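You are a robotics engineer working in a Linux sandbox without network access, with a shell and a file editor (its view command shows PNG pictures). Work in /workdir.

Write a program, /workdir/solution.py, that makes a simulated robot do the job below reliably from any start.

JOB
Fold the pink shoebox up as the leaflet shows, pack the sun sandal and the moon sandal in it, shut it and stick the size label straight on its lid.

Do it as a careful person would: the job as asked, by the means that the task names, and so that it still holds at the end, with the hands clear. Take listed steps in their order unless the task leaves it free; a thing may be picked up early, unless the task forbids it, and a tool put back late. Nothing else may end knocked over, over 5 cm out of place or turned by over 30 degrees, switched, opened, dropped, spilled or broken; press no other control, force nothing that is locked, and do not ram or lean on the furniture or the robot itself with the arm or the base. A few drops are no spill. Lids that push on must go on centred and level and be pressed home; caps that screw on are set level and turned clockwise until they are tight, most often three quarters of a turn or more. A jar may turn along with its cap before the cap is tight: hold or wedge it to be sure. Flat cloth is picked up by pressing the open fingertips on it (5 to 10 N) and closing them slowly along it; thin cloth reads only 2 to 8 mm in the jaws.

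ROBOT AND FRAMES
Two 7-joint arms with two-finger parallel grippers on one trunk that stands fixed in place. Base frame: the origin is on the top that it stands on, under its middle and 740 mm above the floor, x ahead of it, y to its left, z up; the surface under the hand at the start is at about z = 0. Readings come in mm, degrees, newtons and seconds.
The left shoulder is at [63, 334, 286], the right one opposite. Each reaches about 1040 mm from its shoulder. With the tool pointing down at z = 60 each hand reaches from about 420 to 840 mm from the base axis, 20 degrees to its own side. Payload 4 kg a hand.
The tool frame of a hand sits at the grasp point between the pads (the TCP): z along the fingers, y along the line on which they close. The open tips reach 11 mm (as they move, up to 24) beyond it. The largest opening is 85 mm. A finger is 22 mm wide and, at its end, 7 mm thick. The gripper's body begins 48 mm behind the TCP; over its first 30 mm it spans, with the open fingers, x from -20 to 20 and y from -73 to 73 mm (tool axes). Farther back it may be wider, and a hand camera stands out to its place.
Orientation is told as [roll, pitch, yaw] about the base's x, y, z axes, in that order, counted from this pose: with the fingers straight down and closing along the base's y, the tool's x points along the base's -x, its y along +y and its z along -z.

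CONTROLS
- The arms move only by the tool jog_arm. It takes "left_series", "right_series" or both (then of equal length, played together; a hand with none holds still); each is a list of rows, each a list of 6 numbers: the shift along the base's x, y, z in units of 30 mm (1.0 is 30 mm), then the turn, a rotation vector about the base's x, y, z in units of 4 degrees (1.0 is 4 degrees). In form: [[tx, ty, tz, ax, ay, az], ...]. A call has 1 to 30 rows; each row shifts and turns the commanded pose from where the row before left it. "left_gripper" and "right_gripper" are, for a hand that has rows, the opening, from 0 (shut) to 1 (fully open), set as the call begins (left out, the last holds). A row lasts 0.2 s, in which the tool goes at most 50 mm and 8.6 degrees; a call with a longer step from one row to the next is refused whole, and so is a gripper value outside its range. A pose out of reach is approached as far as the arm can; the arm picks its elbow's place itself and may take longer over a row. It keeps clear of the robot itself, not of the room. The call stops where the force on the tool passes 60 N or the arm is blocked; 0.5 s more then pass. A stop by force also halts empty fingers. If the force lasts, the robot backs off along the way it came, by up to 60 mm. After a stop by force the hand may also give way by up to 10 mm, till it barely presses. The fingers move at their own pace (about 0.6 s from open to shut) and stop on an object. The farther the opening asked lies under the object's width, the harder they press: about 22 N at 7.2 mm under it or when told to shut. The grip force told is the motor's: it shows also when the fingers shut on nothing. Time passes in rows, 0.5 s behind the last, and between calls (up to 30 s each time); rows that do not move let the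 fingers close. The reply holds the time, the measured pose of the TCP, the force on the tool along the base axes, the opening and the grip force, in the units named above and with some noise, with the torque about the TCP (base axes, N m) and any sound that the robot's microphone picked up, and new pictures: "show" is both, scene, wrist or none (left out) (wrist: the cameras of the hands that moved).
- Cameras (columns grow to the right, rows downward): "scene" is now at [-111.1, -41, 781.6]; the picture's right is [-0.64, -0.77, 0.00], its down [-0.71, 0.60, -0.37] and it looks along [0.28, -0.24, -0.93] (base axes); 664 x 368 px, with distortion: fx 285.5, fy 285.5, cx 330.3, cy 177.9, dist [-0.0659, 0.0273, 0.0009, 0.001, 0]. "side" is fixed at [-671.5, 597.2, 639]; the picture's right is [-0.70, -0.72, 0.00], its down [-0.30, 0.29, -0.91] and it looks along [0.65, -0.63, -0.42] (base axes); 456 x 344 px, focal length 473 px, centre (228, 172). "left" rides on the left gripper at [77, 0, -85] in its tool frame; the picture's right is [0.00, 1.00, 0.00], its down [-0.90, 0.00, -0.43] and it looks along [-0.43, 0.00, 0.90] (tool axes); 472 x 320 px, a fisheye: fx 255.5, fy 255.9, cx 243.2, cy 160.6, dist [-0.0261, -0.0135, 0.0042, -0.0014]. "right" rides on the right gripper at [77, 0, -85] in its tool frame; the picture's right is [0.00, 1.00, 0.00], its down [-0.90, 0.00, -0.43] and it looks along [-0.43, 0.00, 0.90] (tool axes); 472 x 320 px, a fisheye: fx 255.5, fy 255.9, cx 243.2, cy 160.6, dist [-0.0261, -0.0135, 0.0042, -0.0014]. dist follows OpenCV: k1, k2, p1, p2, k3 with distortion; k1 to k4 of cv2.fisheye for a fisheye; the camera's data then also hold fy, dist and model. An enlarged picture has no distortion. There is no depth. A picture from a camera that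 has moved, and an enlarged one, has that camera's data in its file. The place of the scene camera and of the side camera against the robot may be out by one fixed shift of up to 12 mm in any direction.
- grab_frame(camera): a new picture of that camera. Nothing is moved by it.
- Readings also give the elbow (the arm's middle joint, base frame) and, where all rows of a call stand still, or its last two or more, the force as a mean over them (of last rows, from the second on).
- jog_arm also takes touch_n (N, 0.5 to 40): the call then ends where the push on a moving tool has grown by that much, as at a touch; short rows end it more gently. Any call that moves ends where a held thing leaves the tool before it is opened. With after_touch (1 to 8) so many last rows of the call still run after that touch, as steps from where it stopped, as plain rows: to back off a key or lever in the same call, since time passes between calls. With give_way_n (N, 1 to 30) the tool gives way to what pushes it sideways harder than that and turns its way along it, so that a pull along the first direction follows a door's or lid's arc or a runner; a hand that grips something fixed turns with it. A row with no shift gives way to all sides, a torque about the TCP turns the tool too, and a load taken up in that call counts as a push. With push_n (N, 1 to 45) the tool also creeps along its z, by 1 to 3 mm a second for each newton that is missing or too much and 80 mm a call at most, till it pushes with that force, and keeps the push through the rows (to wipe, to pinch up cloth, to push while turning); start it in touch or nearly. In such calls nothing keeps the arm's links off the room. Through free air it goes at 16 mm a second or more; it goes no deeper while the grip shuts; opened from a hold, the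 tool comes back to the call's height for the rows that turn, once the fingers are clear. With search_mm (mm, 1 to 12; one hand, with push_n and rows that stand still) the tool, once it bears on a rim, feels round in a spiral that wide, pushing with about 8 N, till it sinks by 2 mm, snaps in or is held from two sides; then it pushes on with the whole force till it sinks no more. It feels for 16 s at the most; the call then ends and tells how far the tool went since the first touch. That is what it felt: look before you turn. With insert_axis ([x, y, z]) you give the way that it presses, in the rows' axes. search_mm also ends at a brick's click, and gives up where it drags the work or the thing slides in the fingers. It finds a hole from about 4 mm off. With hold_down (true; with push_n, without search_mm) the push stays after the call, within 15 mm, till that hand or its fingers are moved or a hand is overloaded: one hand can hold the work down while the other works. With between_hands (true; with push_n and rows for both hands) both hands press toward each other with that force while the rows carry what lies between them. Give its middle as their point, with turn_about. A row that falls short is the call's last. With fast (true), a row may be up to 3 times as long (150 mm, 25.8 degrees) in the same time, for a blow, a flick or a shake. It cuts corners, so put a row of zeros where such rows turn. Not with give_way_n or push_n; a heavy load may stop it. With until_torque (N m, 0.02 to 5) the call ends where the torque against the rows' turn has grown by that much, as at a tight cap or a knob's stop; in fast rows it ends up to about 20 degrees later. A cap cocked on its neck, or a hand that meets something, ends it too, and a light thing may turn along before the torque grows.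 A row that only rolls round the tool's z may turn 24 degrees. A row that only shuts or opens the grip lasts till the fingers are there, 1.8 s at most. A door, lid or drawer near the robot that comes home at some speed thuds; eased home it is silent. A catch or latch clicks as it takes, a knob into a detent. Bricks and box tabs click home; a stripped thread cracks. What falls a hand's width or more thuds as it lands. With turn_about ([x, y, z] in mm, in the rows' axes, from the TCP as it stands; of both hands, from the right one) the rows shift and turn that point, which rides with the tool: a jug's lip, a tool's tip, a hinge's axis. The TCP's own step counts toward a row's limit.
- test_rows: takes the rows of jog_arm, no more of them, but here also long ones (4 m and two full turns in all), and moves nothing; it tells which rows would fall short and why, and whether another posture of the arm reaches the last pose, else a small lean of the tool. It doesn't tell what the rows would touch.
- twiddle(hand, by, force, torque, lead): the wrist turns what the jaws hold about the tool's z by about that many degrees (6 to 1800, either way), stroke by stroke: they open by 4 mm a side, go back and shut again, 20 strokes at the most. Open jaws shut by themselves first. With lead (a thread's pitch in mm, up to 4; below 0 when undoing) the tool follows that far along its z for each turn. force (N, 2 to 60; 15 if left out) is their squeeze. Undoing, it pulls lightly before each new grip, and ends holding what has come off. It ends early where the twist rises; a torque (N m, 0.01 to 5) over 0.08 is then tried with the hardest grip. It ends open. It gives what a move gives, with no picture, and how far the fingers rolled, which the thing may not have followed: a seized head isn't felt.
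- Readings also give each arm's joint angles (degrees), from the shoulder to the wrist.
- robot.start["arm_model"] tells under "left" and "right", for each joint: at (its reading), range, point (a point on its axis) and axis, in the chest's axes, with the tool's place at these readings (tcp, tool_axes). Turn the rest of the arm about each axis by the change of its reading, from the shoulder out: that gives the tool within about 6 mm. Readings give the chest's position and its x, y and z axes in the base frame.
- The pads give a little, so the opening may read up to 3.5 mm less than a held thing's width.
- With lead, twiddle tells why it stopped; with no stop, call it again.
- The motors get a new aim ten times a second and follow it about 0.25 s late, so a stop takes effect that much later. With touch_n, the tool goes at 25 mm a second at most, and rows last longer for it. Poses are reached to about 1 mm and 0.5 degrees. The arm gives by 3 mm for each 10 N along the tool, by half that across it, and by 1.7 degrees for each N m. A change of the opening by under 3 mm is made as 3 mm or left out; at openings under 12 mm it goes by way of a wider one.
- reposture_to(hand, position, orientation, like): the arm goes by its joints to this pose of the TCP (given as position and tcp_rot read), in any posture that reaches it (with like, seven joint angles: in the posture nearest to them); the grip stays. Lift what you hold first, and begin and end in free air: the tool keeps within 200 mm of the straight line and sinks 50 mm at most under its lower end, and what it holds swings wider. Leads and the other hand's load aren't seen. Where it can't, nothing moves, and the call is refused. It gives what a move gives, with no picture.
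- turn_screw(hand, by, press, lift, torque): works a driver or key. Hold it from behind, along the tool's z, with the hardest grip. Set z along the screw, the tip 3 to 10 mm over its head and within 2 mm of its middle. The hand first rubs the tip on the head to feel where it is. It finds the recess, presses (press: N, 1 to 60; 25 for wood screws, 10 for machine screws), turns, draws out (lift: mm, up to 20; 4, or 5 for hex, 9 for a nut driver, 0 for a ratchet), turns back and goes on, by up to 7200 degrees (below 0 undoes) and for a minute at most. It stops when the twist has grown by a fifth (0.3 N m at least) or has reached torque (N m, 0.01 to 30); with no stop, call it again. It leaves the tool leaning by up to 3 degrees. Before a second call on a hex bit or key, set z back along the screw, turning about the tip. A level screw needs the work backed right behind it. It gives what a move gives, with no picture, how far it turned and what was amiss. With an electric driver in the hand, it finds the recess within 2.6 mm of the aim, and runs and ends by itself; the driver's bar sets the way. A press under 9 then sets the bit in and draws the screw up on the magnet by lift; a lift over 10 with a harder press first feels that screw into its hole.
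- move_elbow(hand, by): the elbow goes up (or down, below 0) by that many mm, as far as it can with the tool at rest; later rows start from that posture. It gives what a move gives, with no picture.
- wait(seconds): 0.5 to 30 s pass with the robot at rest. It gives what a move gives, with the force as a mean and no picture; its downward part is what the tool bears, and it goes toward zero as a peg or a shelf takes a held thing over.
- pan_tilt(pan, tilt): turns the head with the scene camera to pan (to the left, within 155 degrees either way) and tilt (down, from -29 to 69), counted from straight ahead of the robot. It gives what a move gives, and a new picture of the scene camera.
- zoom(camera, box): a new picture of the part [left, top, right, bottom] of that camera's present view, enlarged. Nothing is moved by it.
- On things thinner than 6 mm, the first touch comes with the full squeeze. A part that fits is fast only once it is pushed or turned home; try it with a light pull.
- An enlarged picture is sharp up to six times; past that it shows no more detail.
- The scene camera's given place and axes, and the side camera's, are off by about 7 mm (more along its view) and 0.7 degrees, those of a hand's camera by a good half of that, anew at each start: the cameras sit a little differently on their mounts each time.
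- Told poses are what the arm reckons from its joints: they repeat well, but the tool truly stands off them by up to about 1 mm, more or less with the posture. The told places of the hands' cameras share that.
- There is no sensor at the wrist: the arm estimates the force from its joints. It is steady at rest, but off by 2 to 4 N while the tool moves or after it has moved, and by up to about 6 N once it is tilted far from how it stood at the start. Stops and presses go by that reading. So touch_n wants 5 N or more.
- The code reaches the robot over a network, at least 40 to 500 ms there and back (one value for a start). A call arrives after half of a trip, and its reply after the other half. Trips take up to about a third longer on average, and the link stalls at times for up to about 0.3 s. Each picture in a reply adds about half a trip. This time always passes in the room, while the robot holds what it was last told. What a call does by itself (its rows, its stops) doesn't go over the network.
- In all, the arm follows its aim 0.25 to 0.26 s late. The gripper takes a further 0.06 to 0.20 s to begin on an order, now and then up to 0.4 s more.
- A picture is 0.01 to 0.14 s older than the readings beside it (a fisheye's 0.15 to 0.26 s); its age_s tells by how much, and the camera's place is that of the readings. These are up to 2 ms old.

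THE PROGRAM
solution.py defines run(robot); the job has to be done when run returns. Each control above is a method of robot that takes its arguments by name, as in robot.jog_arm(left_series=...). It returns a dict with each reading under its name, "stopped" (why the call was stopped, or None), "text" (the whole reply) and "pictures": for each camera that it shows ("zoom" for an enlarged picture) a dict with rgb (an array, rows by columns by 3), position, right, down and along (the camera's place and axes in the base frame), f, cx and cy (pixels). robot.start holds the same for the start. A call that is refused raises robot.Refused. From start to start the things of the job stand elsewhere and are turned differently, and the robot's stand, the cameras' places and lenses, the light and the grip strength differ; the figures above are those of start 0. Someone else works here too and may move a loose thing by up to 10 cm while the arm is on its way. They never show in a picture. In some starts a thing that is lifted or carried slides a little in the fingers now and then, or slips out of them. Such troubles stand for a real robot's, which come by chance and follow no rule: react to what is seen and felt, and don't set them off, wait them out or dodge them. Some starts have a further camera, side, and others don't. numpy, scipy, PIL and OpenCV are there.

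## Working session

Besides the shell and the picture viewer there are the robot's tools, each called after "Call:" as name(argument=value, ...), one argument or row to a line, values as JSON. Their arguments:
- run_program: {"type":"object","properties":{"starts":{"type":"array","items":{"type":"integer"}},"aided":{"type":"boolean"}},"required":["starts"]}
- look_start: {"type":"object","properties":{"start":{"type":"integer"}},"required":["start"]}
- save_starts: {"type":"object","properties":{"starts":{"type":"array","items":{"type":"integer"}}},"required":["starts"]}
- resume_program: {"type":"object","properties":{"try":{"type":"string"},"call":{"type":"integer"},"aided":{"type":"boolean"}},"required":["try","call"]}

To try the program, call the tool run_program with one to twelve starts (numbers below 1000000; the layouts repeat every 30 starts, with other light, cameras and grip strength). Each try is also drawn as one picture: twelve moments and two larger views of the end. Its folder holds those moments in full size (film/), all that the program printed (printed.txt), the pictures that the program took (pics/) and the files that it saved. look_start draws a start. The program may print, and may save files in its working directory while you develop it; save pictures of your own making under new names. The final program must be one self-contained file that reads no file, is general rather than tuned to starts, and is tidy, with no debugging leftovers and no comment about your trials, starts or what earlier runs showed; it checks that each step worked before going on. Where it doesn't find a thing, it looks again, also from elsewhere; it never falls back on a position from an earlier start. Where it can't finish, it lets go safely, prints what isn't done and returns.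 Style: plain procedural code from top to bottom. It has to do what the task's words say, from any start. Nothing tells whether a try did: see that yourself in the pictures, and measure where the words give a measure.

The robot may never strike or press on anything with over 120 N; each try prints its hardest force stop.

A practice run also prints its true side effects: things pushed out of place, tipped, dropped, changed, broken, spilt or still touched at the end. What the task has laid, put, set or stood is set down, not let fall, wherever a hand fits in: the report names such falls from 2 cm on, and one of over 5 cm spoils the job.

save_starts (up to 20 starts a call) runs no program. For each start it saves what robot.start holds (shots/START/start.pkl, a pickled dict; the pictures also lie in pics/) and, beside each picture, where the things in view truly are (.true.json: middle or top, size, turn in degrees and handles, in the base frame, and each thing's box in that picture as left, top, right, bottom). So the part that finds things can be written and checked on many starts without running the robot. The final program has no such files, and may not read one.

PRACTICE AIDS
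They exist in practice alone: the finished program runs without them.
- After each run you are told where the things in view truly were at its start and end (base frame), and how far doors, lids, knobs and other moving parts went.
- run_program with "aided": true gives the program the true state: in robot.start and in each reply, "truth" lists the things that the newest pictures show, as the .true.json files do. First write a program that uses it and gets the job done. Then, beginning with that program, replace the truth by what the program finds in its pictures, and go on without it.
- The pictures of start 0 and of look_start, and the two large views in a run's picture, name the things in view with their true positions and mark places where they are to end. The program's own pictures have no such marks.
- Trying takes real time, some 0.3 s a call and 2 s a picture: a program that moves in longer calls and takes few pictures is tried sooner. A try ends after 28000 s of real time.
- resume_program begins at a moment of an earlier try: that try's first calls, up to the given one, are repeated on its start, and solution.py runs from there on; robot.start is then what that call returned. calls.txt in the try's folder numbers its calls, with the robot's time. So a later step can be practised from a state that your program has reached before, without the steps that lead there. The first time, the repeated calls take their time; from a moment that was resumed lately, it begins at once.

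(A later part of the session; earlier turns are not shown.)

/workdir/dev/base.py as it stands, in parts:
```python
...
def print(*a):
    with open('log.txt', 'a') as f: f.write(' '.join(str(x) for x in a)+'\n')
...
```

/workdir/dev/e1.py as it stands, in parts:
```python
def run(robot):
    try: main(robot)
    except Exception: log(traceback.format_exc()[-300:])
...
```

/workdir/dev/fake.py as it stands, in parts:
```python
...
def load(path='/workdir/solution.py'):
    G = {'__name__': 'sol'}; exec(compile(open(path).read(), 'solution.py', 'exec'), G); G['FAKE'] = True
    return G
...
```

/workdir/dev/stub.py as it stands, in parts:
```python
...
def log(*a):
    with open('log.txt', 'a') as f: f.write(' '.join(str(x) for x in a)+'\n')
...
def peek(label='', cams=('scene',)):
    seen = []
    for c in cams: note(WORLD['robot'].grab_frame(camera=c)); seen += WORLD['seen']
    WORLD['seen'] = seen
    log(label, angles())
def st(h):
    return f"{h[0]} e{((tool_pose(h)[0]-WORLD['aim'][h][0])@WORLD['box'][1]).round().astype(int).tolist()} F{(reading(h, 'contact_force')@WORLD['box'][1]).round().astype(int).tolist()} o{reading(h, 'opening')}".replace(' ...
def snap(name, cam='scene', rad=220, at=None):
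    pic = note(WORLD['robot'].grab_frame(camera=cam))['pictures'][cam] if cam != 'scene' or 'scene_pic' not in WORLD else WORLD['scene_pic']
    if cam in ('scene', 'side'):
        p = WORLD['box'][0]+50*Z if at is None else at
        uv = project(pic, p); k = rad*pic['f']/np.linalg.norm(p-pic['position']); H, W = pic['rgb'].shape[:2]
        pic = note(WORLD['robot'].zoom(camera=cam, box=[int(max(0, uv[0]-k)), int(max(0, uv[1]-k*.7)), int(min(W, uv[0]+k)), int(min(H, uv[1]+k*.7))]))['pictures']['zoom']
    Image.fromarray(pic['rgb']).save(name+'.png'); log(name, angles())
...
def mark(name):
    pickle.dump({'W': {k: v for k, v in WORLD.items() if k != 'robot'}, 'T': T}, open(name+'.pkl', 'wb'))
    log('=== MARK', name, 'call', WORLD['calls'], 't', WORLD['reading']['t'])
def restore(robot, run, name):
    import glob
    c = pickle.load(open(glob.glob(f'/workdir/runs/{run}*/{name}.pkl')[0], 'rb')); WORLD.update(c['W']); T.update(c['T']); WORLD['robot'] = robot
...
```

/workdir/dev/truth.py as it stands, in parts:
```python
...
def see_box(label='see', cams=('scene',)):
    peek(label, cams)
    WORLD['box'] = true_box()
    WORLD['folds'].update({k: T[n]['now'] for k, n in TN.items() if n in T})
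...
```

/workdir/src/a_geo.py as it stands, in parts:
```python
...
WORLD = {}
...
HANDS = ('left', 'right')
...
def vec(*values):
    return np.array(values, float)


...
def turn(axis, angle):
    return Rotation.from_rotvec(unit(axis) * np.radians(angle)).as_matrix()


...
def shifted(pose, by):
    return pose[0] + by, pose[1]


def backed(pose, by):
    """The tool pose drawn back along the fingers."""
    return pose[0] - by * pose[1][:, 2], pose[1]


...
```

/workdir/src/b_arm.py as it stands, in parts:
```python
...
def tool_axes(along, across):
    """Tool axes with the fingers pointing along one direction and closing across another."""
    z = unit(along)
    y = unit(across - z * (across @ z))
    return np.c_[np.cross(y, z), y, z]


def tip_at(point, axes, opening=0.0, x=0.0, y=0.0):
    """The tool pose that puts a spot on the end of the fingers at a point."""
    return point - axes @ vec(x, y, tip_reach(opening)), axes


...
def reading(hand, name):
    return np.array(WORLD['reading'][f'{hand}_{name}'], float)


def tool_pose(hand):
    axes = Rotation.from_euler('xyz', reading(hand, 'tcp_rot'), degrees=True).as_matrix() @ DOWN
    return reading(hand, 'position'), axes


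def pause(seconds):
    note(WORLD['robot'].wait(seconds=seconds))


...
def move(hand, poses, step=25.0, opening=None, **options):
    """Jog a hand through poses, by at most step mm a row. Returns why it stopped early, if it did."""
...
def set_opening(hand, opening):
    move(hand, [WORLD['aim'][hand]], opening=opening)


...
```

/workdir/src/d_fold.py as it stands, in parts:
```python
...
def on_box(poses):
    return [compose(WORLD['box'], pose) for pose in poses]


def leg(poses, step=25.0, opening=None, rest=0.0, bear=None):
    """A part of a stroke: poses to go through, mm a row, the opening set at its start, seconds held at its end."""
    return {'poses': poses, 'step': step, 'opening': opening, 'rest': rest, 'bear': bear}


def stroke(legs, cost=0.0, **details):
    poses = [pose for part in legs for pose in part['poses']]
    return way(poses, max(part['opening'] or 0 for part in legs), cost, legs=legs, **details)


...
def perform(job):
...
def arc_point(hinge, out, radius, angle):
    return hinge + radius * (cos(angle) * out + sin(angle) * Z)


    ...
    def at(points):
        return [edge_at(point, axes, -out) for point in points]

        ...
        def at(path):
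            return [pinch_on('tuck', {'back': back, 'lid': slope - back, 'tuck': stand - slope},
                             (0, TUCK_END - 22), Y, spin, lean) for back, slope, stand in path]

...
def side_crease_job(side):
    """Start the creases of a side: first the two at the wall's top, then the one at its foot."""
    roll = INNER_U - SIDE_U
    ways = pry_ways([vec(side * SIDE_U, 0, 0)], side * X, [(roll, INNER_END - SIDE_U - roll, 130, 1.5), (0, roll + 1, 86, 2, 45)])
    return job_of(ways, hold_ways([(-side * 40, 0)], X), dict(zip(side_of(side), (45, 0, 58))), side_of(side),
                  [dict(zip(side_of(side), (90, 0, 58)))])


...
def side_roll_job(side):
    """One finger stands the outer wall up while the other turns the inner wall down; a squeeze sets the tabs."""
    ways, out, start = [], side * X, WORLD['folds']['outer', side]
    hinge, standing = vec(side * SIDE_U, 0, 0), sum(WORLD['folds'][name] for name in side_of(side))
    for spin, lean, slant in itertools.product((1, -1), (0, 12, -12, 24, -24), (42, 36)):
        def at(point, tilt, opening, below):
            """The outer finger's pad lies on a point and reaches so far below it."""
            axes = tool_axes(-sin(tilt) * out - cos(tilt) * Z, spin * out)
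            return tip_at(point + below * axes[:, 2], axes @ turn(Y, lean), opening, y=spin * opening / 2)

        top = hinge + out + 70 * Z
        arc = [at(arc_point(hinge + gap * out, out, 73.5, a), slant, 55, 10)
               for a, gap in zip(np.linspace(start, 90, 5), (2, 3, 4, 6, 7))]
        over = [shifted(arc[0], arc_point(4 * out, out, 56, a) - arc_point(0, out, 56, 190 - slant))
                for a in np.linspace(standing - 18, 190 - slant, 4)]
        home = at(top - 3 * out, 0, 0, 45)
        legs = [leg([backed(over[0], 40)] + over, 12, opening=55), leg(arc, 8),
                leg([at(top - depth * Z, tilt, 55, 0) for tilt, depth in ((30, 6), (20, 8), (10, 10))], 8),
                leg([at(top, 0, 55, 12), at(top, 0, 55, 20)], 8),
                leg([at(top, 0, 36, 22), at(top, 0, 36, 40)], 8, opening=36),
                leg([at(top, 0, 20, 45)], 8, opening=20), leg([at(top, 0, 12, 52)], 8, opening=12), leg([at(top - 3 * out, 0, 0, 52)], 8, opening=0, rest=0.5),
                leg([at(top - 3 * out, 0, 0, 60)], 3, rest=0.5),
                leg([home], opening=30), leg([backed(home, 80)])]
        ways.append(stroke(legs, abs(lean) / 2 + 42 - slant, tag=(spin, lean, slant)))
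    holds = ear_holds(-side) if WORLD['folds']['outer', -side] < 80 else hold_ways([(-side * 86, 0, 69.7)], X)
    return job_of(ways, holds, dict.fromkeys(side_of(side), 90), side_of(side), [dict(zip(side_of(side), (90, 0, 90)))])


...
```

```bash
cd /workdir && cat dev/stub.py dev/truth.py dev/e1.py dev/cam.py dev/fake.py mk.sh last.sh mont.py
```

```text
# ---- dev helpers
import time, pickle, traceback
from PIL import Image
np.set_printoptions(precision=1, suppress=True, linewidth=200)
T = {}; T0 = time.time()
def log(*a):
    with open('log.txt', 'a') as f: f.write(' '.join(str(x) for x in a)+'\n')
_note = note
def note(reply):
    if reply.get('truth'):
        WORLD['seen'] = [t['name'].replace('pink shoebox ', '') for t in reply['truth']]
        for t in reply['truth']: T[t['name'].replace('pink shoebox ', '')] = t
    if reply.get('stopped'): log('   STOP', reply['stopped'][:250])
    WORLD['calls'] = WORLD.get('calls', -1)+1
    return _note(reply)
TN = {'front': 'front wall', 'back': 'back wall', 'lid': 'lid', 'tuck': 'tuck flap'}
for s_, n_ in ((1, 'right'), (-1, 'left')):
    TN.update({('front ear', s_): n_+' front ear', ('back ear', s_): n_+' back ear', ('outer', s_): n_+' outer wall', ('rim', s_): n_+' wall top', ('inner', s_): n_+' inner wall', ('wing', s_): n_+' lid wing'})
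def short(n): return n if isinstance(n, str) else ''.join(w[0] for w in n[0].split())+'+-'[n[1] < 0]
def true_box():
    b = T['pink shoebox']; yaw = b['yaw']
    ys = [yaw+wrap(heading(np.array(T[TN[n]]['axis'])*PANELS[n][2][0])-yaw) for n in ('front', 'back', 'lid', 'tuck') if TN[n] in WORLD['seen']]
    return level_pose(b['centre'][0], b['centre'][1], np.clip(np.mean(ys), yaw-0.5, yaw+0.5) if ys else yaw)
LAST = {}
def angles():
    b = T.get('pink shoebox', {})
    now = {'box': f"{[round(x) for x in b.get('centre', [])]}y{b.get('yaw', 0):.0f}t{b.get('tilt')}".replace(' ', '')}
    now.update({short(k): f"{'=' if n in WORLD['seen'] else '?'}{round(T[n]['now']) if abs(T[n]['now']) > 1.5 else 0}" for k, n in TN.items() if n in T})
    out = ' '.join(k+v for k, v in now.items() if LAST.get(k, '=0')[1:] != v[1:]); LAST.update(now)
    return f"#{WORLD['calls']} t{WORLD['reading']['t']:.0f} "+out
def peek(label='', cams=('scene',)):
    seen = []
    for c in cams: note(WORLD['robot'].grab_frame(camera=c)); seen += WORLD['seen']
    WORLD['seen'] = seen
    log(label, angles())
def st(h):
    return f"{h[0]} e{((tool_pose(h)[0]-WORLD['aim'][h][0])@WORLD['box'][1]).round().astype(int).tolist()} F{(reading(h, 'contact_force')@WORLD['box'][1]).round().astype(int).tolist()} o{reading(h, 'opening')}".replace(', ', ',')
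def snap(name, cam='scene', rad=220, at=None):
    pic = note(WORLD['robot'].grab_frame(camera=cam))['pictures'][cam] if cam != 'scene' or 'scene_pic' not in WORLD else WORLD['scene_pic']
    if cam in ('scene', 'side'):
        p = WORLD['box'][0]+50*Z if at is None else at
        uv = project(pic, p); k = rad*pic['f']/np.linalg.norm(p-pic['position']); H, W = pic['rgb'].shape[:2]
        pic = note(WORLD['robot'].zoom(camera=cam, box=[int(max(0, uv[0]-k)), int(max(0, uv[1]-k*.7)), int(min(W, uv[0]+k)), int(min(H, uv[1]+k*.7))]))['pictures']['zoom']
    Image.fromarray(pic['rgb']).save(name+'.png'); log(name, angles())
_get_ready = get_ready
def get_ready(found):
    t = time.time()
    w, h = _get_ready(found)
    log('  ready', len(found), [(x['hand'], round(x['cost']), round(x.get('room', 0)), x.get('tag')) for x in (w, h)], 'dq', max(np.abs(reading(x['hand'], 'joint angles')-x['joints']).max().round() for x in (w, h)), f'real {time.time()-T0:.0f}')
    return w, h
def begin(robot):
    WORLD.update(robot=robot, load={h: np.zeros((0, 4)) for h in HANDS}, solids={}, random=np.random.default_rng(0), folds={n: 0. for n in PANELS})
    note(robot.start)
    if 'reading' not in WORLD: pause(0.5)
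    WORLD['aim'] = {h: tool_pose(h) for h in HANDS}
def mark(name):
    pickle.dump({'W': {k: v for k, v in WORLD.items() if k != 'robot'}, 'T': T}, open(name+'.pkl', 'wb'))
    log('=== MARK', name, 'call', WORLD['calls'], 't', WORLD['reading']['t'])
def restore(robot, run, name):
    import glob
    c = pickle.load(open(glob.glob(f'/workdir/runs/{run}*/{name}.pkl')[0], 'rb')); WORLD.update(c['W']); T.update(c['T']); WORLD['robot'] = robot
_pairings = pairings
def pairings(ways, helps=None, frame=ORIGIN, card=None, help_card=None):
    f = _pairings(ways, helps, frame, card, help_card)
    if not f and not WORLD.get('quiet'):
        card = box_solids() if card is None else card
        for h in HANDS:
            for nm, ws, cd in (('work', ways, card), ('help', helps, card if help_card is None else help_card)):
                if ws:
                    a, b = len(options(h, ws, frame, cd)), len(options(h, ws, frame, []))
                    keep, WORLD['solids'] = WORLD['solids'], {}
                    log('   NONE', h, nm, 'all', a, 'nocard', b, 'nothing', len(options(h, ws, frame, []))); WORLD['solids'] = keep
    elif not WORLD.get('quiet'): WORLD['nfound'] = len(f)
    return f
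_reposture = reposture
def reposture(hand, a, b):
    try: _reposture(hand, a, b)
    except WORLD['robot'].Refused as e:
        log('   REFUSED', hand, a.round(), b.round(), str(e)[:300]); raise
def aim_head(p):
    d = p-vec(-155, 0, 830)
    WORLD['scene_pic'] = note(WORLD['robot'].pan_tilt(pan=heading(d), tilt=float(min(69, np.degrees(np.arctan2(-d[2], np.hypot(d[0], d[1])))))))['pictures']['scene']
def see_box(label='see', cams=('scene',)):
    peek(label, cams)
    WORLD['box'] = true_box()
    WORLD['folds'].update({k: T[n]['now'] for k, n in TN.items() if n in T})
def true_room():
    t = T.get('label feeder')
    if t: WORLD['solids']['feeder'] = prism(level_pose(t['centre'][0], t['centre'][1], t['yaw']), rectangle(-60, 60, -85, 60), 0, 75)
    WORLD['solids']['leaflet'] = prism(ORIGIN, rectangle(-260, -60, 230, 660), 0, 265)
    WORLD['solids']['wall'] = prism(ORIGIN, rectangle(-2000, -280, -2000, 2000), -700, 2000)
    WORLD['solids']['shirt'] = prism(level_pose(195, -254, 0), rectangle(-110, 110, -120, 120), 0, 50)
def true_sandal(n):
    t = T[n+' sandal']
    return level_pose(t['centre'][0], t['centre'][1], t['yaw'])
def carry(a, spots):
    ways = []
    for spin, tilt in itertools.product((0, 180), (0, 15, -15, 30, -30)):
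        g = (vec(0, 0, 27), turn(X, tilt) @ turn(Z, 90+spin) @ DOWN)
        ways.append(way([backed(g, 90), g, shifted(g, 90*Z)], 70, abs(tilt)/2))
    w, _ = get_ready(pairings(ways, frame=a)); h, ps = w['hand'], [compose(a, p) for p in w['poses']]; g = w['poses'][1]
    move(h, ps[:2], opening=70); set_opening(h, 40); move(h, ps[2:], 40)
    ways = []
    for b in spots:
        q = compose(b, g); ways.append(way([shifted(q, 90*Z), q, backed(q, 90)], 70, hands=(h,)))
    w, _ = get_ready(pairings(ways)); ps = w['poses']
    move(h, ps[:2]); set_opening(h, 70); move(h, ps[2:])
def drag(goal, g, depth):
    ways = []
    for spin in range(0, 360, 30):
        for v, lean in itertools.product((55,), (0, 15, -15)):
            p = standing_on(vec(0, v, CARD), turn(Z, spin) @ turn(Y, lean) @ DOWN)
            a, b = compose(WORLD['box'], p), compose(goal, p)
            ways.append(way([shifted(a, 50*Z), a, b, shifted(b, 50*Z)], g, abs(lean)/2))
    w, _ = get_ready(pairings(ways)); h, ps = w['hand'], w['poses']
    move(h, [shifted(ps[1], 10*Z)], opening=g); move(h, [shifted(ps[1], -depth*Z)], 5); log(st(h))
    move(h, [shifted(ps[2], -depth*Z)], 12); log(st(h)); move(h, ps[3:])
    WORLD['box'] = goal; see_box(f'drag {goal[0]} {heading(goal[1][:, 0]):.0f}')
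CENTROID = vec(0, 56, 0)
def dragged(pose, spot, shift, c=150, n=6):
    poses = [pose]
    for _ in range(n):
        arm = pose[1] @ (spot-CENTROID); d = shift/n
        pose = shifted(compose(swung(place(pose, spot), Z, np.degrees(np.cross(arm, d)[2]/(c*c+arm@arm))), pose), d)
        poses.append(pose)
    return poses
def drag1(spot, shift, depth=6):
    spot = vec(*spot, 0); shift = vec(*shift, 0); ways = []
    track = dragged(WORLD['box'], spot, shift)
    for spin, lean in itertools.product(range(0, 360, 30), (0, 15, -15, 30, -30)):
        p = standing_on(spot+CARD*Z, turn(Z, spin) @ turn(Y, lean) @ DOWN)
        ps = [compose(b, p) for b in track]
        ways.append(way([shifted(ps[0], 50*Z)]+ps+[shifted(ps[-1], 50*Z)], 0, abs(lean)/2+15*abs(ps[3][1][:, 1]@unit(shift)), tag=(spin, lean)))
    w, _ = get_ready(pairings(ways)); h, ps = w['hand'], w['poses']
    move(h, [shifted(ps[1], 10*Z)], opening=0); move(h, [shifted(ps[1], -depth*Z)], 5)
    move(h, [shifted(p, -depth*Z) for p in ps[2:-1]], 12); log(st(h)); move(h, ps[-1:])
    b0 = WORLD['box']; WORLD['box'] = track[-1]; see_box(f'drag {track[-1][0]} {heading(track[-1][1][:, 0]):.0f}')
    log('  follow', place(WORLD['box'], spot)-place(b0, spot), shift, 'turn', wrap(heading(WORLD['box'][1][:, 0])-heading(b0[1][:, 0])), wrap(heading(track[-1][1][:, 0])-heading(b0[1][:, 0])))
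def run(robot):
    try: main(robot)
    except Exception: log(traceback.format_exc()[-300:])
def main(robot):
    restore(robot, '034_start3', 'f')
    for side in (1, -1):
        WORLD['verbose'] = 0; perform(side_crease_job(side)); see_box(); mark(f'g{side}')
        WORLD['verbose'] = 1; perform(side_roll_job(side)); see_box(); snap(f'r{side}'); mark(f'h{side}')
        if WORLD['folds']['outer', side] < 80: break
import numpy as np, cv2
def project(pic, pts):
    d = np.asarray(pts, float) - np.asarray(pic['position'])
    x, y, z = d @ np.asarray(pic['right']), d @ np.asarray(pic['down']), d @ np.asarray(pic['along'])
    ok = z > 1
    z = np.where(ok, z, 1.)
    x, y = x/z, y/z
    r2 = x*x+y*y
    k = pic.get('dist')
    if pic.get('model') == 'fisheye':
        r = np.sqrt(r2)+1e-9; t = np.arctan(r)
        s = t*(1+k[0]*t**2+k[1]*t**4+k[2]*t**6+k[3]*t**8)/r
        x, y = x*s, y*s
    elif k is not None:
        ok &= r2 < 3
        s = 1+k[0]*r2+k[1]*r2**2+k[4]*r2**3
        x, y = x*s+2*k[2]*x*y+k[3]*(r2+2*x*x), y*s+k[2]*(r2+2*y*y)+2*k[3]*x*y
    u = np.where(ok, pic['f']*x+pic['cx'], -1e4); v = np.where(ok, pic.get('fy', pic['f'])*y+pic['cy'], -1e4)
    return np.stack([u, v], -1)
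# kinematic stand-in for the robot: python3 dev/fake.py START | checkpoint.pkl
import sys, pickle, json, glob, os, time
import numpy as np
from scipy.spatial.transform import Rotation
def load(path='/workdir/solution.py'):
    G = {'__name__': 'sol'}; exec(compile(open(path).read(), 'solution.py', 'exec'), G); G['FAKE'] = True
    return G
class Fake:
    class Refused(Exception): pass
    def __init__(s, G, src):
        s.G = G; s.t = 0; s.n = 0
        if str(src).isdigit():
            d = pickle.load(open(f'/workdir/shots/{src}/start.pkl', 'rb')); th = {}
            for f in glob.glob(f'/workdir/shots/{src}/pics/*.true.json'):
                for t in json.load(open(f))['things']: th[t['name']] = t
            s.truth = list(th.values())
        else:
            c = pickle.load(open(src, 'rb')); d = c['W']['reading']; s.truth = list(c['T'].values())
        s.q = {h: np.array(d[h+'_joint angles'], float) for h in ('left', 'right')}
        s.g = {h: d[h+'_opening'] for h in s.q}
        s.start = s.reply()
    def reply(s):
        r = {'t': s.t, 'stopped': None, 'truth': s.truth, 'pictures': {'scene': None}, 'text': ''}; s.n += 1
        for h, q in s.q.items():
            p, R = s.G['forward'](h, q)[2:4]
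            r.update({h+'_position': p, h+'_tcp_rot': Rotation.from_matrix(R @ s.G['DOWN']).as_euler('xyz', degrees=True), h+'_joint angles': q.copy(), h+'_opening': s.g[h], h+'_contact_force': [0, 0, 15]})
        return r
    def jog_arm(s, **kw):
        for h in s.q:
            p, R = s.G['forward'](h, s.q[h])[2:4]
            if h+'_gripper' in kw: s.g[h] = kw[h+'_gripper']*85
            for row in kw.get(h+'_series', []):
                p = p+np.array(row[:3])*30; R = Rotation.from_rotvec(np.radians(row[3:])*4).as_matrix() @ R
                q, e = s.G['follow'](h, s.q[h][None], p[None], R[None]); s.q[h] = q[0]; s.t += 0.2
                if e[0] > 8 or (q[0] > s.G['JOINT_HIGH']).any() or (q[0] < s.G['JOINT_LOW']).any(): s.G['log']('!!! jog beyond limits', h, q[0].round(), e)
        s.t += 0.8
        return s.reply()
    def reposture_to(s, hand, position, orientation, like):
        s.t += 1.5+np.abs(s.q[hand]-like).max()/40; s.q[hand] = np.array(like); return s.reply()
    def wait(s, seconds): s.t += seconds; return s.reply()
    def pan_tilt(s, **k): return s.reply()
    def grab_frame(s, **k): return s.reply()
if __name__ == '__main__':
    G = load(); G['log'] = print
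    G['snap'] = G['peek'] = G['mark'] = lambda *a, **k: None
    sb = G['see_box']
    G['see_box'] = lambda *a, **k: print('see', *a) if 'box' in G['WORLD'] else sb()
    r = Fake(G, sys.argv[1]); G['run'](r); print('sim time', r.t, 'calls', r.n)
#!/bin/bash
cd /workdir; cat src/a_geo.py src/b_arm.py dev/cam.py dev/stub.py "$@" > solution.py
#!/bin/bash
d=$(ls -d /workdir/runs/* | sort -V | tail -${1:-1}); for x in $d; do echo $x; cut -c1-${2:-210} $x/log.txt; tail -4 $x/printed.txt 2>/dev/null; done; date
#!/usr/bin/env python3
import sys,glob,os
from PIL import Image, ImageDraw
# mont.py cols scale files...  (names relative to the latest run unless they exist)
cols=int(sys.argv[1]); sc=float(sys.argv[2])
last=sorted(glob.glob('/workdir/runs/*'),key=lambda s:int(os.path.basename(s).split('_')[0]))[-1]
fs=[]
for a in sys.argv[3:]:
    fs+= [a] if os.path.isfile(a) else sorted(glob.glob(f'{last}/{a}.png'))
ims=[Image.open(f).convert('RGB') for f in fs]
ims=[i.resize((int(i.width*sc),int(i.height*sc)),Image.LANCZOS) for i in ims]
w=max(i.width for i in ims);h=max(i.height for i in ims)
M=Image.new('RGB',(w*cols,h*((len(ims)+cols-1)//cols)))
for k,i in enumerate(ims):
    ImageDraw.Draw(i).text((3,3),fs[k].replace('/workdir/','').replace('runs/','')[:-4],fill=(255,255,0)); M.paste(i,(w*(k%cols),h*(k//cols)))
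M.save('/workdir/pics/a.png'); print(M.size)
```

```bash
cd /workdir && ./last.sh 1 && ls runs/035*/ && ls runs | tail -5
```

```text
/workdir/runs/035_start3
  ready 25 [('right', 23, 27, (1, 12)), ('left', 25, 17, ((-40, 0), 0, -15))] dq 1.0 real 326
   lack 3.7
see #185 t439 box[346,53,1]y-90t0 front=86 back=66 lid?-51 tuck?50 fe+=84 be+=85 o+=44 i+=66 fe-=84 be-=85
=== MARK g1 call 185 t 439.0
  ready 15 [('right', 9, 31, (1, 0, 42)), ('left', 6, 31, (1, 0))] dq 1.0 real 383
   0 l e[1,0,0] F[1,-2,0] o30.0 #189 t455 
   1 l e[0,0,0] F[1,-2,0] o2.0 #191 t457 o+=43
   2 l e[0,0,0] F[1,-1,2] o2.0 #193 t458 box[348,51,1]y-89t0 back=91 be-=84
   0 r e[0,-1,0] F[2,0,-3] o55.2 #195 t462 box[348,52,1]y-89t0 be+=88 o+=46 r+=5 i+=97
   1 r e[0,0,1] F[0,1,-3] o55.2 #197 t465 box[347,52,2]y-89t0 fe+=90 be+=90 o+=90 r+=2 i+=67
   2 r e[0,0,1] F[0,1,-2] o55.2 #199 t467 box[346,53,1]y-90t0 r+=4 i+=90 be-=85
   3 r e[0,0,1] F[0,0,-2] o55.2 #201 t469 front=85 r+=6 i+=107
   4 r e[1,0,0] F[-1,0,-2] o36.4 #203 t470 fe+=89 o+=89 r+=8 i+=134
   5 r e[0,0,2] F[-2,-1,2] o18.4 #205 t472 fe+=90 o+=90 r+=27 i+=136
   STOP stopped in row 1 (right hand): the held thing left the tool; the commanded pose is now the measured one
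   6 r e[0,0,1] F[-2,0,-1] o12.0 #208 t474 r+=44 i+=129
   7 r e[0,0,0] F[-2,1,-2] o6.0 #211 t477 r+=54 i+=126
   8 r e[0,0,8] F[1,-3,16] o6.0 #214 t480 
   9 r e[0,0,0] F[-2,0,-4] o30.0 #216 t481 box[348,51,2]y-89t0 r+=40 i+=122 be-=84
   10 r e[0,-1,0] F[-1,-1,-3] o30.0 #218 t483 box[350,50,1]y-87t0 fe+=84 be+=88 o+=51 r+=29 i+=77 be-=82
see #221 t485 back=67 be+=85
r1 #223 t485 
=== MARK h1 call 223 t 485.1
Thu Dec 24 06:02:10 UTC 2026
calls.txt
film
film.png
g1.pkl
h1.pkl
log.txt
pics
printed.txt
r1.png
solution.py
031_start3
032_start3
033_start3
034_start3
035_start3
```

View /workdir/start0/pics/000_side.png

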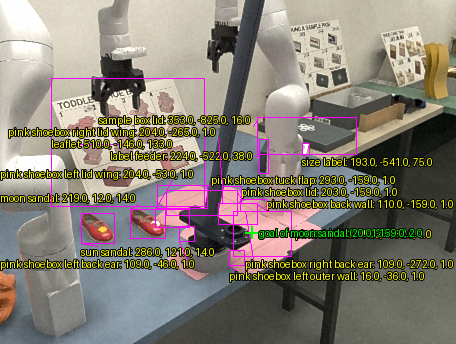

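View /workdir/runs/035_start3/r1.png

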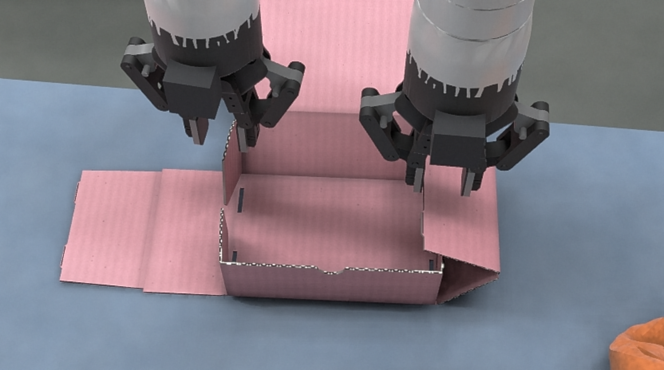

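```bash
cd /workdir && python3 - <<'E'
import json,glob
for f in sorted(glob.glob('shots/3/pics/*scene*.true.json')):
    d=json.load(open(f))
    for t in d['things']:
        if 'pink' in t['name'] and ('right' in t['name'] or t['name']=='pink shoebox' or 'lid' in t['name'] or 'tuck' in t['name']) or 'label' in t['name'] or 'goal' in t['name']: print(t)
    print([k for k in d])
E
```

```text
{'name': 'pink shoebox', 'centre': [306.0, 490.0, 1.0], 'size': [176.0, 120.0, 2.0], 'yaw': 173.0, 'tilt': 0, 'foot_top_z': [0.0, 2.0], 'box': [256, 114, 316, 163]}
{'name': 'size label', 'centre': [299.0, 723.0, 75.0], 'size': [92.0, 92.0, 0.0], 'yaw': 101.0, 'tilt': 0, 'foot_top_z': [74.0, 76.0]}
{'name': 'label feeder', 'centre': [263.0, 716.0, 38.0], 'size': [120.0, 118.0, 75.0], 'yaw': 101.0, 'tilt': 0, 'foot_top_z': [0.0, 75.0], 'box': [243, 108, 251, 124]}
{'name': 'pink shoebox right front ear', 'centre': [206.0, 596.0, 1.0], 'handles': [[185.0, 595.0, 1.0]], 'moves': 'turns', 'axis': [0.13, 0.99, 0.0], 'pivot': [233.0, 595.0, 1.0], 'now': -0.0, 'shut_open': [90.0, 0.0], 'box': [235, 133, 256, 148]}
{'name': 'pink shoebox right wall top', 'centre': [148.0, 510.0, 1.0], 'moves': 'turns', 'axis': [0.13, 0.99, 0.0], 'pivot': [151.0, 510.0, 1.0], 'now': 0.0, 'shut_open': [90.0, 0.0]}
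{'name': 'pink shoebox right outer wall', 'centre': [185.0, 506.0, 1.0], 'moves': 'turns', 'axis': [0.13, 0.99, 0.0], 'pivot': [218.0, 501.0, 1.0], 'now': -0.0, 'shut_open': [90.0, 0.0]}
{'name': 'pink shoebox right inner wall', 'centre': [113.0, 515.0, 1.0], 'handles': [[87.0, 518.0, 1.0]], 'moves': 'turns', 'axis': [0.13, 0.99, 0.0], 'pivot': [146.0, 510.0, 1.0], 'now': 0.0, 'shut_open': [90.0, 0.0]}
{'name': 'pink shoebox tuck flap', 'centre': [271.0, 216.0, 1.0], 'handles': [[268.0, 193.0, 1.0]], 'moves': 'turns', 'axis': [-0.99, 0.13, 0.0], 'pivot': [275.0, 246.0, 1.0], 'now': -0.0, 'shut_open': [90.0, 0.0], 'box': [325, 162, 367, 203]}
{'name': 'pink shoebox left lid wing', 'centre': [387.0, 290.0, 1.0], 'handles': [[411.0, 275.0, 1.0]], 'moves': 'turns', 'axis': [-0.13, -0.99, 0.0], 'pivot': [362.0, 295.0, 1.0], 'now': 0.0, 'shut_open': [90.0, 0.0], 'box': [329, 139, 361, 160]}
{'name': 'pink shoebox right back ear', 'centre': [182.0, 413.0, 1.0], 'handles': [[162.0, 419.0, 1.0]], 'moves': 'turns', 'axis': [0.13, 0.99, 0.0], 'pivot': [209.0, 407.0, 1.0], 'now': 0.0, 'shut_open': [90.0, 0.0], 'box': [280, 163, 295, 180]}
{'name': 'pink shoebox lid', 'centre': [282.0, 304.0, 1.0], 'moves': 'turns', 'axis': [-0.99, 0.13, 0.0], 'pivot': [290.0, 363.0, 1.0], 'now': 0.0, 'shut_open': [90.0, 0.0], 'box': [297, 142, 356, 194]}
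['time_s', 'things']
```

```bash
cd /workdir && python3 - <<'E'
s=open('src/d_fold.py').read()
a=s.index("        top = hinge + out + 70 * Z"); b=s.index("        ways.append(stroke(legs, abs(lean) / 2 + 42 - slant")
s=s[:a]+'''        top, G = hinge + out + 70 * Z, 20
        arc = [at(arc_point(hinge + gap * out, out, 73.5, a), slant, G, 9)
               for a, gap in zip(np.linspace(start, 90, 5), (2, 3, 4, 6, 7))]
        over = [shifted(arc[0], arc_point(4 * out, out, 40, a) - arc_point(0, out, G + 2, 200 - slant))
                for a in np.linspace(standing - 18, 190 - slant, 4)]
        home = at(top - 3 * out, 0, 0, 45)
        legs = [leg([backed(over[0], 40)] + over, 12, opening=G), leg(arc, 8),
                leg([at(top - depth * Z, tilt, G, 0) for tilt, depth in ((30, 6), (20, 8), (10, 10))], 8),
                leg([at(top, 0, G, 12), at(top, 0, G, 20)], 8),
                leg([at(top, 0, G, 40)], 8),
                leg([at(top, 0, 12, 42), at(top, 0, 12, 56)], 8, opening=12), leg([at(top - 3 * out, 0, 0, 58)], 8, opening=0, rest=0.5),
                leg([home], opening=30), leg([backed(home, 80)])]
'''+s[b:]
s=s.replace("arc_point(4 * out, out, 40, a)","arc_point(4 * out, out, G + 2, a)")
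open('src/d_fold.py','w').write(s)
open('dev/e1.py','w').write('''def run(robot):
    try: main(robot)
    except Exception: log(traceback.format_exc()[-300:])
def main(robot):
    restore(robot, '035_start3', 'g1')
    for side in (1, -1):
        if side < 0: WORLD['verbose'] = 0; perform(side_crease_job(side)); see_box(); mark(f'g{side}')
        WORLD['verbose'] = 1; perform(side_roll_job(side)); see_box(); snap(f'r{side}'); mark(f'h{side}')
        if WORLD['folds']['outer', side] < 80: break
''')
E
./mk.sh dev/truth.py src/d_fold.py dev/e1.py; python3 dev/fake.py runs/035_start3/g1.pkl 2>&1 | grep -E '  ready|NONE|Error|!!!'
```

```text
  ready 16 [('right', 10, 31, (1, 0, 42)), ('left', 6, 31, (1, 0))] dq 0.0 real 0
!!! jog beyond limits right [ 13.  32.  -9. 133. -87.  29.  62.] [8.4]
!!! jog beyond limits right [ 20.  30.  -8. 130. -74.  24.  45.] [11.3]
  ready 15 [('left', 10, 50, (1, 0)), ('right', 24, 18, ((40, 0), 180, -15))] dq 0.0 real 1
  ready 11 [('left', 15, 31, (-1, 0, 42)), ('right', 5, 61, ((86, 0, 69.7), 180, -15))] dq 0.0 real 2
```

Call:
resume_program(
  try="035_start3",
  call=185,
  aided=true,
)

```text
start 3: the program ran to its end; ended at 482 s after 33 calls; force stops 0; side effects: none; picture: runs/036_start3/film.png
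truly, at the start (base frame, mm): pink shoebox middle [306.0, 490.0, 1.0], turned 173.0 degrees; sun sandal middle [332.0, 55.0, 14.0], turned -19.0 degrees; pink shoebox inside top [305.0, 486.0, 2.0], turned 173.0 degrees; moon sandal middle [38.0, 145.0, 14.0], turned -13.0 degrees; size label middle [299.0, 723.0, 75.0], turned 101.0 degrees; label feeder middle [263.0, 716.0, 38.0], turned 101.0 degrees; pink shoebox right front ear middle [206.0, 596.0, 1.0], turned to -0.0 degrees (shut 90.0, open 0.0); pink shoebox right wall top middle [148.0, 510.0, 1.0], turned to 0.0 degrees (shut 90.0, open 0.0); pink shoebox right outer wall middle [185.0, 506.0, 1.0], turned to -0.0 degrees (shut 90.0, open 0.0); pink shoebox right inner wall middle [113.0, 515.0, 1.0], turned to 0.0 degrees (shut 90.0, open 0.0); pink shoebox front wall middle [318.0, 583.0, 1.0], turned to 0.0 degrees (shut 90.0, open 0.0); pink shoebox tuck flap middle [271.0, 216.0, 1.0], turned to -0.0 degrees (shut 90.0, open 0.0); pink shoebox left lid wing middle [387.0, 290.0, 1.0], turned to 0.0 degrees (shut 90.0, open 0.0); pink shoebox right back ear middle [182.0, 413.0, 1.0], turned to 0.0 degrees (shut 90.0, open 0.0); pink shoebox lid middle [282.0, 304.0, 1.0], turned to 0.0 degrees (shut 90.0, open 0.0); pink shoebox left front ear middle [430.0, 567.0, 1.0], turned to -0.0 degrees (shut 90.0, open 0.0)
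truly, at the end (base frame, mm): pink shoebox middle [350.0, 51.0, 1.0], turned -88.0 degrees; sun sandal middle [380.0, -400.0, 14.0], turned 90.0 degrees; pink shoebox inside top [354.0, 51.0, 2.0], turned -88.0 degrees; moon sandal middle [380.0, -481.0, 14.0], turned -90.0 degrees; size label middle [299.0, 723.0, 75.0], turned 101.0 degrees; pink shoebox right inner wall middle [354.0, -51.0, 72.0], turned to 77.4 degrees (shut 90.0, open 0.0); pink shoebox left back ear middle [394.0, 142.0, 41.0], turned to 82.6 degrees (shut 90.0, open 0.0); pink shoebox right wall top middle [355.0, -81.0, 56.0], turned to 27.5 degrees (shut 90.0, open 0.0); pink shoebox right front ear middle [318.0, -39.0, 35.0], turned to 84.4 degrees (shut 90.0, open 0.0); pink shoebox right back ear middle [401.0, -36.0, 41.0], turned to 85.0 degrees (shut 90.0, open 0.0); pink shoebox right outer wall middle [354.0, -59.0, 28.0], turned to 50.9 degrees (shut 90.0, open 0.0); pink shoebox left front ear middle [310.0, 138.0, 35.0], turned to 84.2 degrees (shut 90.0, open 0.0); pink shoebox left lid wing middle [489.0, 162.0, 80.0], turned to -1.4 degrees (shut 90.0, open 0.0); pink shoebox left outer wall middle [345.0, 173.0, 1.0], turned to 0.4 degrees (shut 90.0, open 0.0); pink shoebox back wall middle [423.0, 54.0, 32.0], turned to 67.2 degrees (shut 90.0, open 0.0); pink shoebox front wall middle [287.0, 48.0, 35.0], turned to 85.6 degrees (shut 90.0, open 0.0)
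truly, parts that move: pink shoebox right front ear turns from 90 (shut) to 0 (open) degrees: -0 at the start, -0 to 90 on the way, 84.4 at the end; pink shoebox right wall top turns from 90 (shut) to 0 (open) degrees: 0 at the start, 0 to 53.8 on the way, 27.5 at the end; pink shoebox right outer wall turns from 90 (shut) to 0 (open) degrees: -0 at the start, -0 to 90.4 on the way, 50.9 at the end; pink shoebox right inner wall turns from 90 (shut) to 0 (open) degrees: 0 at the start, 0 to 139.9 on the way, 77.4 at the end; pink shoebox front wall turns from 90 (shut) to 0 (open) degrees: 0 at the start, 0 to 87.9 on the way, 85.6 at the end; pink shoebox tuck flap turns from 90 (shut) to 0 (open) degrees: -0 at the start, -0 to -0 on the way, -0 at the end; pink shoebox left lid wing turns from 90 (shut) to 0 (open) degrees: 0 at the start, -1.5 to 0 on the way, -1.4 at the end; pink shoebox right back ear turns from 90 (shut) to 0 (open) degrees: 0 at the start, 0 to 90 on the way, 85 at the end
```

```bash
cd /workdir && ./last.sh
```

```text
/workdir/runs/036_start3
  ready 16 [('right', 10, 31, (1, 0, 42)), ('left', 6, 31, (1, 0))] dq 2.0 real 65
   0 l e[1,0,0] F[0,-2,0] o30.0 #189 t456 box[346,53,1]y-90t0 front?86 back=66 lid=-51 tuck?50 fe+=84 be+?85 o+=44 i+=66 fe-=84 be-=85
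   1 l e[0,0,0] F[0,-2,0] o2.0 #191 t457 o+=43
   2 l e[0,0,0] F[-1,0,3] o2.0 #193 t459 box[348,51,1]y-89t0 back=91 be-=84
   0 r e[0,0,0] F[2,0,-3] o20.0 #195 t462 box[348,52,1]y-89t0 be+=88 r+=5 i+=98
   1 r e[0,-1,0] F[1,2,-4] o20.0 #197 t464 fe+=90 be+=90 o+=89 r+=2 i+=69
   2 r e[0,1,1] F[1,2,0] o20.0 #199 t467 o+=90 r+=7 i+=110
   3 r e[0,0,0] F[-1,1,2] o20.4 #201 t468 box[347,53,1]y-89t0 front=85 r+=8 i+=134
   4 r e[0,0,1] F[-2,0,2] o20.8 #203 t470 front=86 r+=17 i+=140
   STOP stopped in row 3 (right hand): the held thing left the tool; the commanded pose is now the measured one
   5 r e[0,0,1] F[-1,0,0] o11.2 #206 t473 box[347,53,1]y-90t0 r+=46 i+=128 be-=85
   6 r e[-1,0,2] F[-2,0,0] o6.4 #209 t476 r+=54 i+=126
   7 r e[0,0,0] F[0,0,-3] o30.0 #211 t477 box[348,51,2]y-88t0 r+=39 i+=123 be-=83
   8 r e[0,0,0] F[-1,1,-4] o30.0 #213 t479 box[350,51,1]y-88t0 fe+=84 be+=88 o+=51 r+=28 i+=78
see #216 t482 back=67 be+=85 i+=77
r1 #218 t482 
=== MARK h1 call 218 t 481.7
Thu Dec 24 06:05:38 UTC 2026
```

```bash
cd /workdir && grep -n "" runs/036_start3/calls.txt | sed -n 200,212p | cut -c1-150; cat > dev/e1.py <<'E'
def run(robot):
    try: main(robot)
    except Exception: log(traceback.format_exc()[-300:])
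def say(h, tag):
    snd = [l for l in WORLD['reading']['text'].split('\n') if 'sound' in l or 'click' in l]
    peek(f'   {tag} ' + st(h) + ' '.join(snd))
def main(robot):
    restore(robot, '035_start3', 'g1'); pause(0.5); WORLD['aim'] = {h: tool_pose(h) for h in HANDS}; see_box()
    h = 'right'
    def at(v, z, lean): return on_box([tip_at(vec(85.9, v, z), turn(X, lean) @ tool_axes(-Z, X), 9)])[0]
    move(h, [at(10, 22, 10)], 8, opening=11); say(h, 'a')
    move(h, [at(38, 30, 35)], 8); say(h, 'b')
    for z in (27, 24, 21, 18, 16, 14, 12, 10.5):
        move(h, [at(38, z, 35)], 3); say(h, z)
        if reading(h, 'contact_force')[2] > 14: break
    snap('p', rad=120)
    set_opening(h, 0); pause(0.5); say(h, 'shut')
    set_opening(h, 30); say(h, 'open')
    move(h, [shifted(WORLD['aim'][h], 80*Z)]); say(h, 'up')
E
./mk.sh dev/truth.py src/d_fold.py dev/e1.py
```

```text
200:200 468.4 s jog_arm
201:201 468.5 s grab_frame
202:202 469.8 s jog_arm
203:203 470.0 s grab_frame
204:204 471.8 s jog_arm
205:205 472.7 s jog_arm
206:206 472.9 s grab_frame
207:207 474.6 s jog_arm
208:208 475.8 s wait
209:209 475.9 s grab_frame
210:210 477.4 s jog_arm
211:211 477.5 s grab_frame
212:212 479.0 s jog_arm
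```

Call:
resume_program(
  try="036_start3",
  call=206,
  aided=true,
)

```text
start 3: the program ran to its end; ended at 493 s after 31 calls; force stops 0; side effects: tb box left back ear is still touched; picture: runs/037_start3/film.png
truly, at the start (base frame, mm): pink shoebox middle [306.0, 490.0, 1.0], turned 173.0 degrees; sun sandal middle [332.0, 55.0, 14.0], turned -19.0 degrees; pink shoebox inside top [305.0, 486.0, 2.0], turned 173.0 degrees; moon sandal middle [38.0, 145.0, 14.0], turned -13.0 degrees; size label middle [299.0, 723.0, 75.0], turned 101.0 degrees; label feeder middle [263.0, 716.0, 38.0], turned 101.0 degrees; pink shoebox right front ear middle [206.0, 596.0, 1.0], turned to -0.0 degrees (shut 90.0, open 0.0); pink shoebox right wall top middle [148.0, 510.0, 1.0], turned to 0.0 degrees (shut 90.0, open 0.0); pink shoebox right outer wall middle [185.0, 506.0, 1.0], turned to -0.0 degrees (shut 90.0, open 0.0); pink shoebox right inner wall middle [113.0, 515.0, 1.0], turned to 0.0 degrees (shut 90.0, open 0.0); pink shoebox front wall middle [318.0, 583.0, 1.0], turned to 0.0 degrees (shut 90.0, open 0.0); pink shoebox tuck flap middle [271.0, 216.0, 1.0], turned to -0.0 degrees (shut 90.0, open 0.0); pink shoebox left lid wing middle [387.0, 290.0, 1.0], turned to 0.0 degrees (shut 90.0, open 0.0); pink shoebox right back ear middle [182.0, 413.0, 1.0], turned to 0.0 degrees (shut 90.0, open 0.0); pink shoebox lid middle [282.0, 304.0, 1.0], turned to 0.0 degrees (shut 90.0, open 0.0); pink shoebox left front ear middle [430.0, 567.0, 1.0], turned to -0.0 degrees (shut 90.0, open 0.0)
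truly, at the end (base frame, mm): pink shoebox middle [356.0, 47.0, 2.0], turned -84.0 degrees; sun sandal middle [380.0, -400.0, 14.0], turned 90.0 degrees; pink shoebox inside top [360.0, 47.0, 3.0], turned -84.0 degrees; moon sandal middle [380.0, -481.0, 14.0], turned -90.0 degrees; size label middle [299.0, 723.0, 75.0], turned 101.0 degrees; pink shoebox left back ear middle [379.0, 141.0, 33.0], turned to 78.7 degrees (shut 90.0, open 0.0); pink shoebox right inner wall middle [366.0, -51.0, 70.0], turned to 77.5 degrees (shut 90.0, open 0.0); pink shoebox left front ear middle [310.0, 131.0, 35.0], turned to 84.1 degrees (shut 90.0, open 0.0); pink shoebox left outer wall middle [342.0, 169.0, 1.0], turned to 0.6 degrees (shut 90.0, open 0.0); pink shoebox right back ear middle [398.0, -36.0, 34.0], turned to 88.4 degrees (shut 90.0, open 0.0); pink shoebox right front ear middle [330.0, -45.0, 37.0], turned to 84.4 degrees (shut 90.0, open 0.0); pink shoebox right outer wall middle [368.0, -62.0, 29.0], turned to 51.4 degrees (shut 90.0, open 0.0); pink shoebox left lid wing middle [449.0, 164.0, 107.0], turned to -1.4 degrees (shut 90.0, open 0.0); pink shoebox left wall top middle [339.0, 205.0, 1.0], turned to 0.8 degrees (shut 90.0, open 0.0); pink shoebox right lid wing middle [472.0, -46.0, 108.0], turned to -1.1 degrees (shut 90.0, open 0.0); pink shoebox back wall middle [415.0, 53.0, 36.0], turned to 91.0 degrees (shut 90.0, open 0.0)
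truly, parts that move: pink shoebox right front ear turns from 90 (shut) to 0 (open) degrees: -0 at the start, -0 to 90.2 on the way, 84.4 at the end; pink shoebox right wall top turns from 90 (shut) to 0 (open) degrees: 0 at the start, 0 to 0 on the way, 0 at the end; pink shoebox right outer wall turns from 90 (shut) to 0 (open) degrees: -0 at the start, -0 to 90.4 on the way, 51.4 at the end; pink shoebox right inner wall turns from 90 (shut) to 0 (open) degrees: 0 at the start, 0 to 139.9 on the way, 77.5 at the end; pink shoebox front wall turns from 90 (shut) to 0 (open) degrees: 0 at the start, 0 to 86.2 on the way, 85.6 at the end; pink shoebox tuck flap turns from 90 (shut) to 0 (open) degrees: -0 at the start, -0 to 48.7 on the way, 48.7 at the end; pink shoebox left lid wing turns from 90 (shut) to 0 (open) degrees: 0 at the start, -1.4 to 0 on the way, -1.4 at the end; pink shoebox right back ear turns from 90 (shut) to 0 (open) degrees: 0 at the start, 0 to 90.1 on the way, 88.4 at the end
```

```bash
cd /workdir && ./last.sh; ./mont.py 1 1 p
```

```text
/workdir/runs/037_start3
see #187 t474 box[347,53,1]y-90t0 front=86 back=91 lid=-51 tuck?50 fe+=90 be+=90 o+=90 i+=128 fe-=84 be-=85
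   a r e[1,-1,-1] F[2,-1,-5] o11.6 #189 t475 box[352,50,4]y-87t1 be-=82
   b r e[3,-2,0] F[5,-4,-2] o12.4 #191 t477 box[361,48,3]y-82t1 be-=78
   27 r e[2,-2,1] F[7,-3,-2] o12.4 #193 t478 box[361,49,2]y-82t0 i+=127
   24 r e[2,-1,2] F[4,-1,2] o12.0 #195 t480 box[360,50,1]y-82t0 i+=126
   21 r e[2,0,3] F[5,-2,6] o12.0 #197 t481 
   18 r e[2,0,3] F[6,0,5] o12.0 #199 t482 
   16 r e[2,0,3] F[5,-1,3] o12.0 #201 t483 i+=125
   14 r e[2,0,5] F[6,0,6] o11.6 #203 t484 
   12 r e[2,0,6] F[6,-1,10] o11.6 #205 t485 i+=124
   10.5 r e[2,0,8] F[7,-2,14] o11.6 #207 t486 
p #209 t486 i+=123
   shut r e[1,-1,8] F[9,-1,12] o8.8 #212 t490 box[360,51,1]y-83t0 be-=79
   open r e[1,-1,7] F[5,-3,15] o29.6 #214 t491 i+=103
   up r e[-1,0,1] F[-1,0,-5] o29.6 #216 t493 box[356,47,2]y-84t0 fe+=84 be+=88 o+=51 i+=78
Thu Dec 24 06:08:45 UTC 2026
(664, 370)
```

View /workdir/pics/a.png

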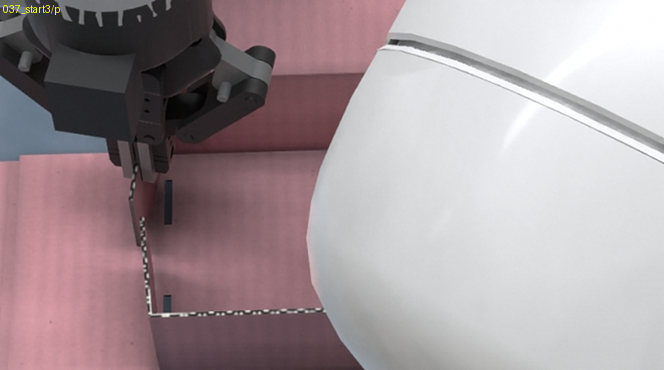

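```bash
cd /workdir && cat > dev/e1.py <<'E'
def run(robot):
    try: main(robot)
    except Exception: log(traceback.format_exc()[-300:])
def say(h, tag):
    snd = [l for l in WORLD['reading']['text'].split('\n') if 'sound' in l or 'click' in l]
    peek(f'   {tag} ' + st(h) + ' '.join(snd), ('scene', 'right'))
def main(robot):
    restore(robot, '035_start3', 'g1'); pause(0.5); WORLD['aim'] = {h: tool_pose(h) for h in HANDS}; see_box()
    h = 'right'
    def at(v, z, lean, g): return on_box([tip_at(vec(89.2-g/2, v, z), turn(X, lean) @ tool_axes(-Z, X), g)])[0]
    move(h, [at(0, 58, 28, 20)], 8); say(h, 'a')
    move(h, [at(0, 36, 28, 20)], 8); say(h, 'b')
    move(h, [at(0, 30, 28, 12)], 8, opening=12); say(h, 'c')
    for z in (26, 22, 19, 16, 13, 10, 7, 4):
        move(h, [at(0, z, 28, 12)], 3); say(h, z)
        if reading(h, 'contact_force')[2] > 22: break
    snap('p', 'right')
    set_opening(h, 0); pause(0.5); say(h, 'shut')
    set_opening(h, 30); say(h, 'open')
    move(h, [shifted(WORLD['aim'][h], 80*Z)]); say(h, 'up')
E
./mk.sh dev/truth.py src/d_fold.py dev/e1.py
```

```text
(no output)
```

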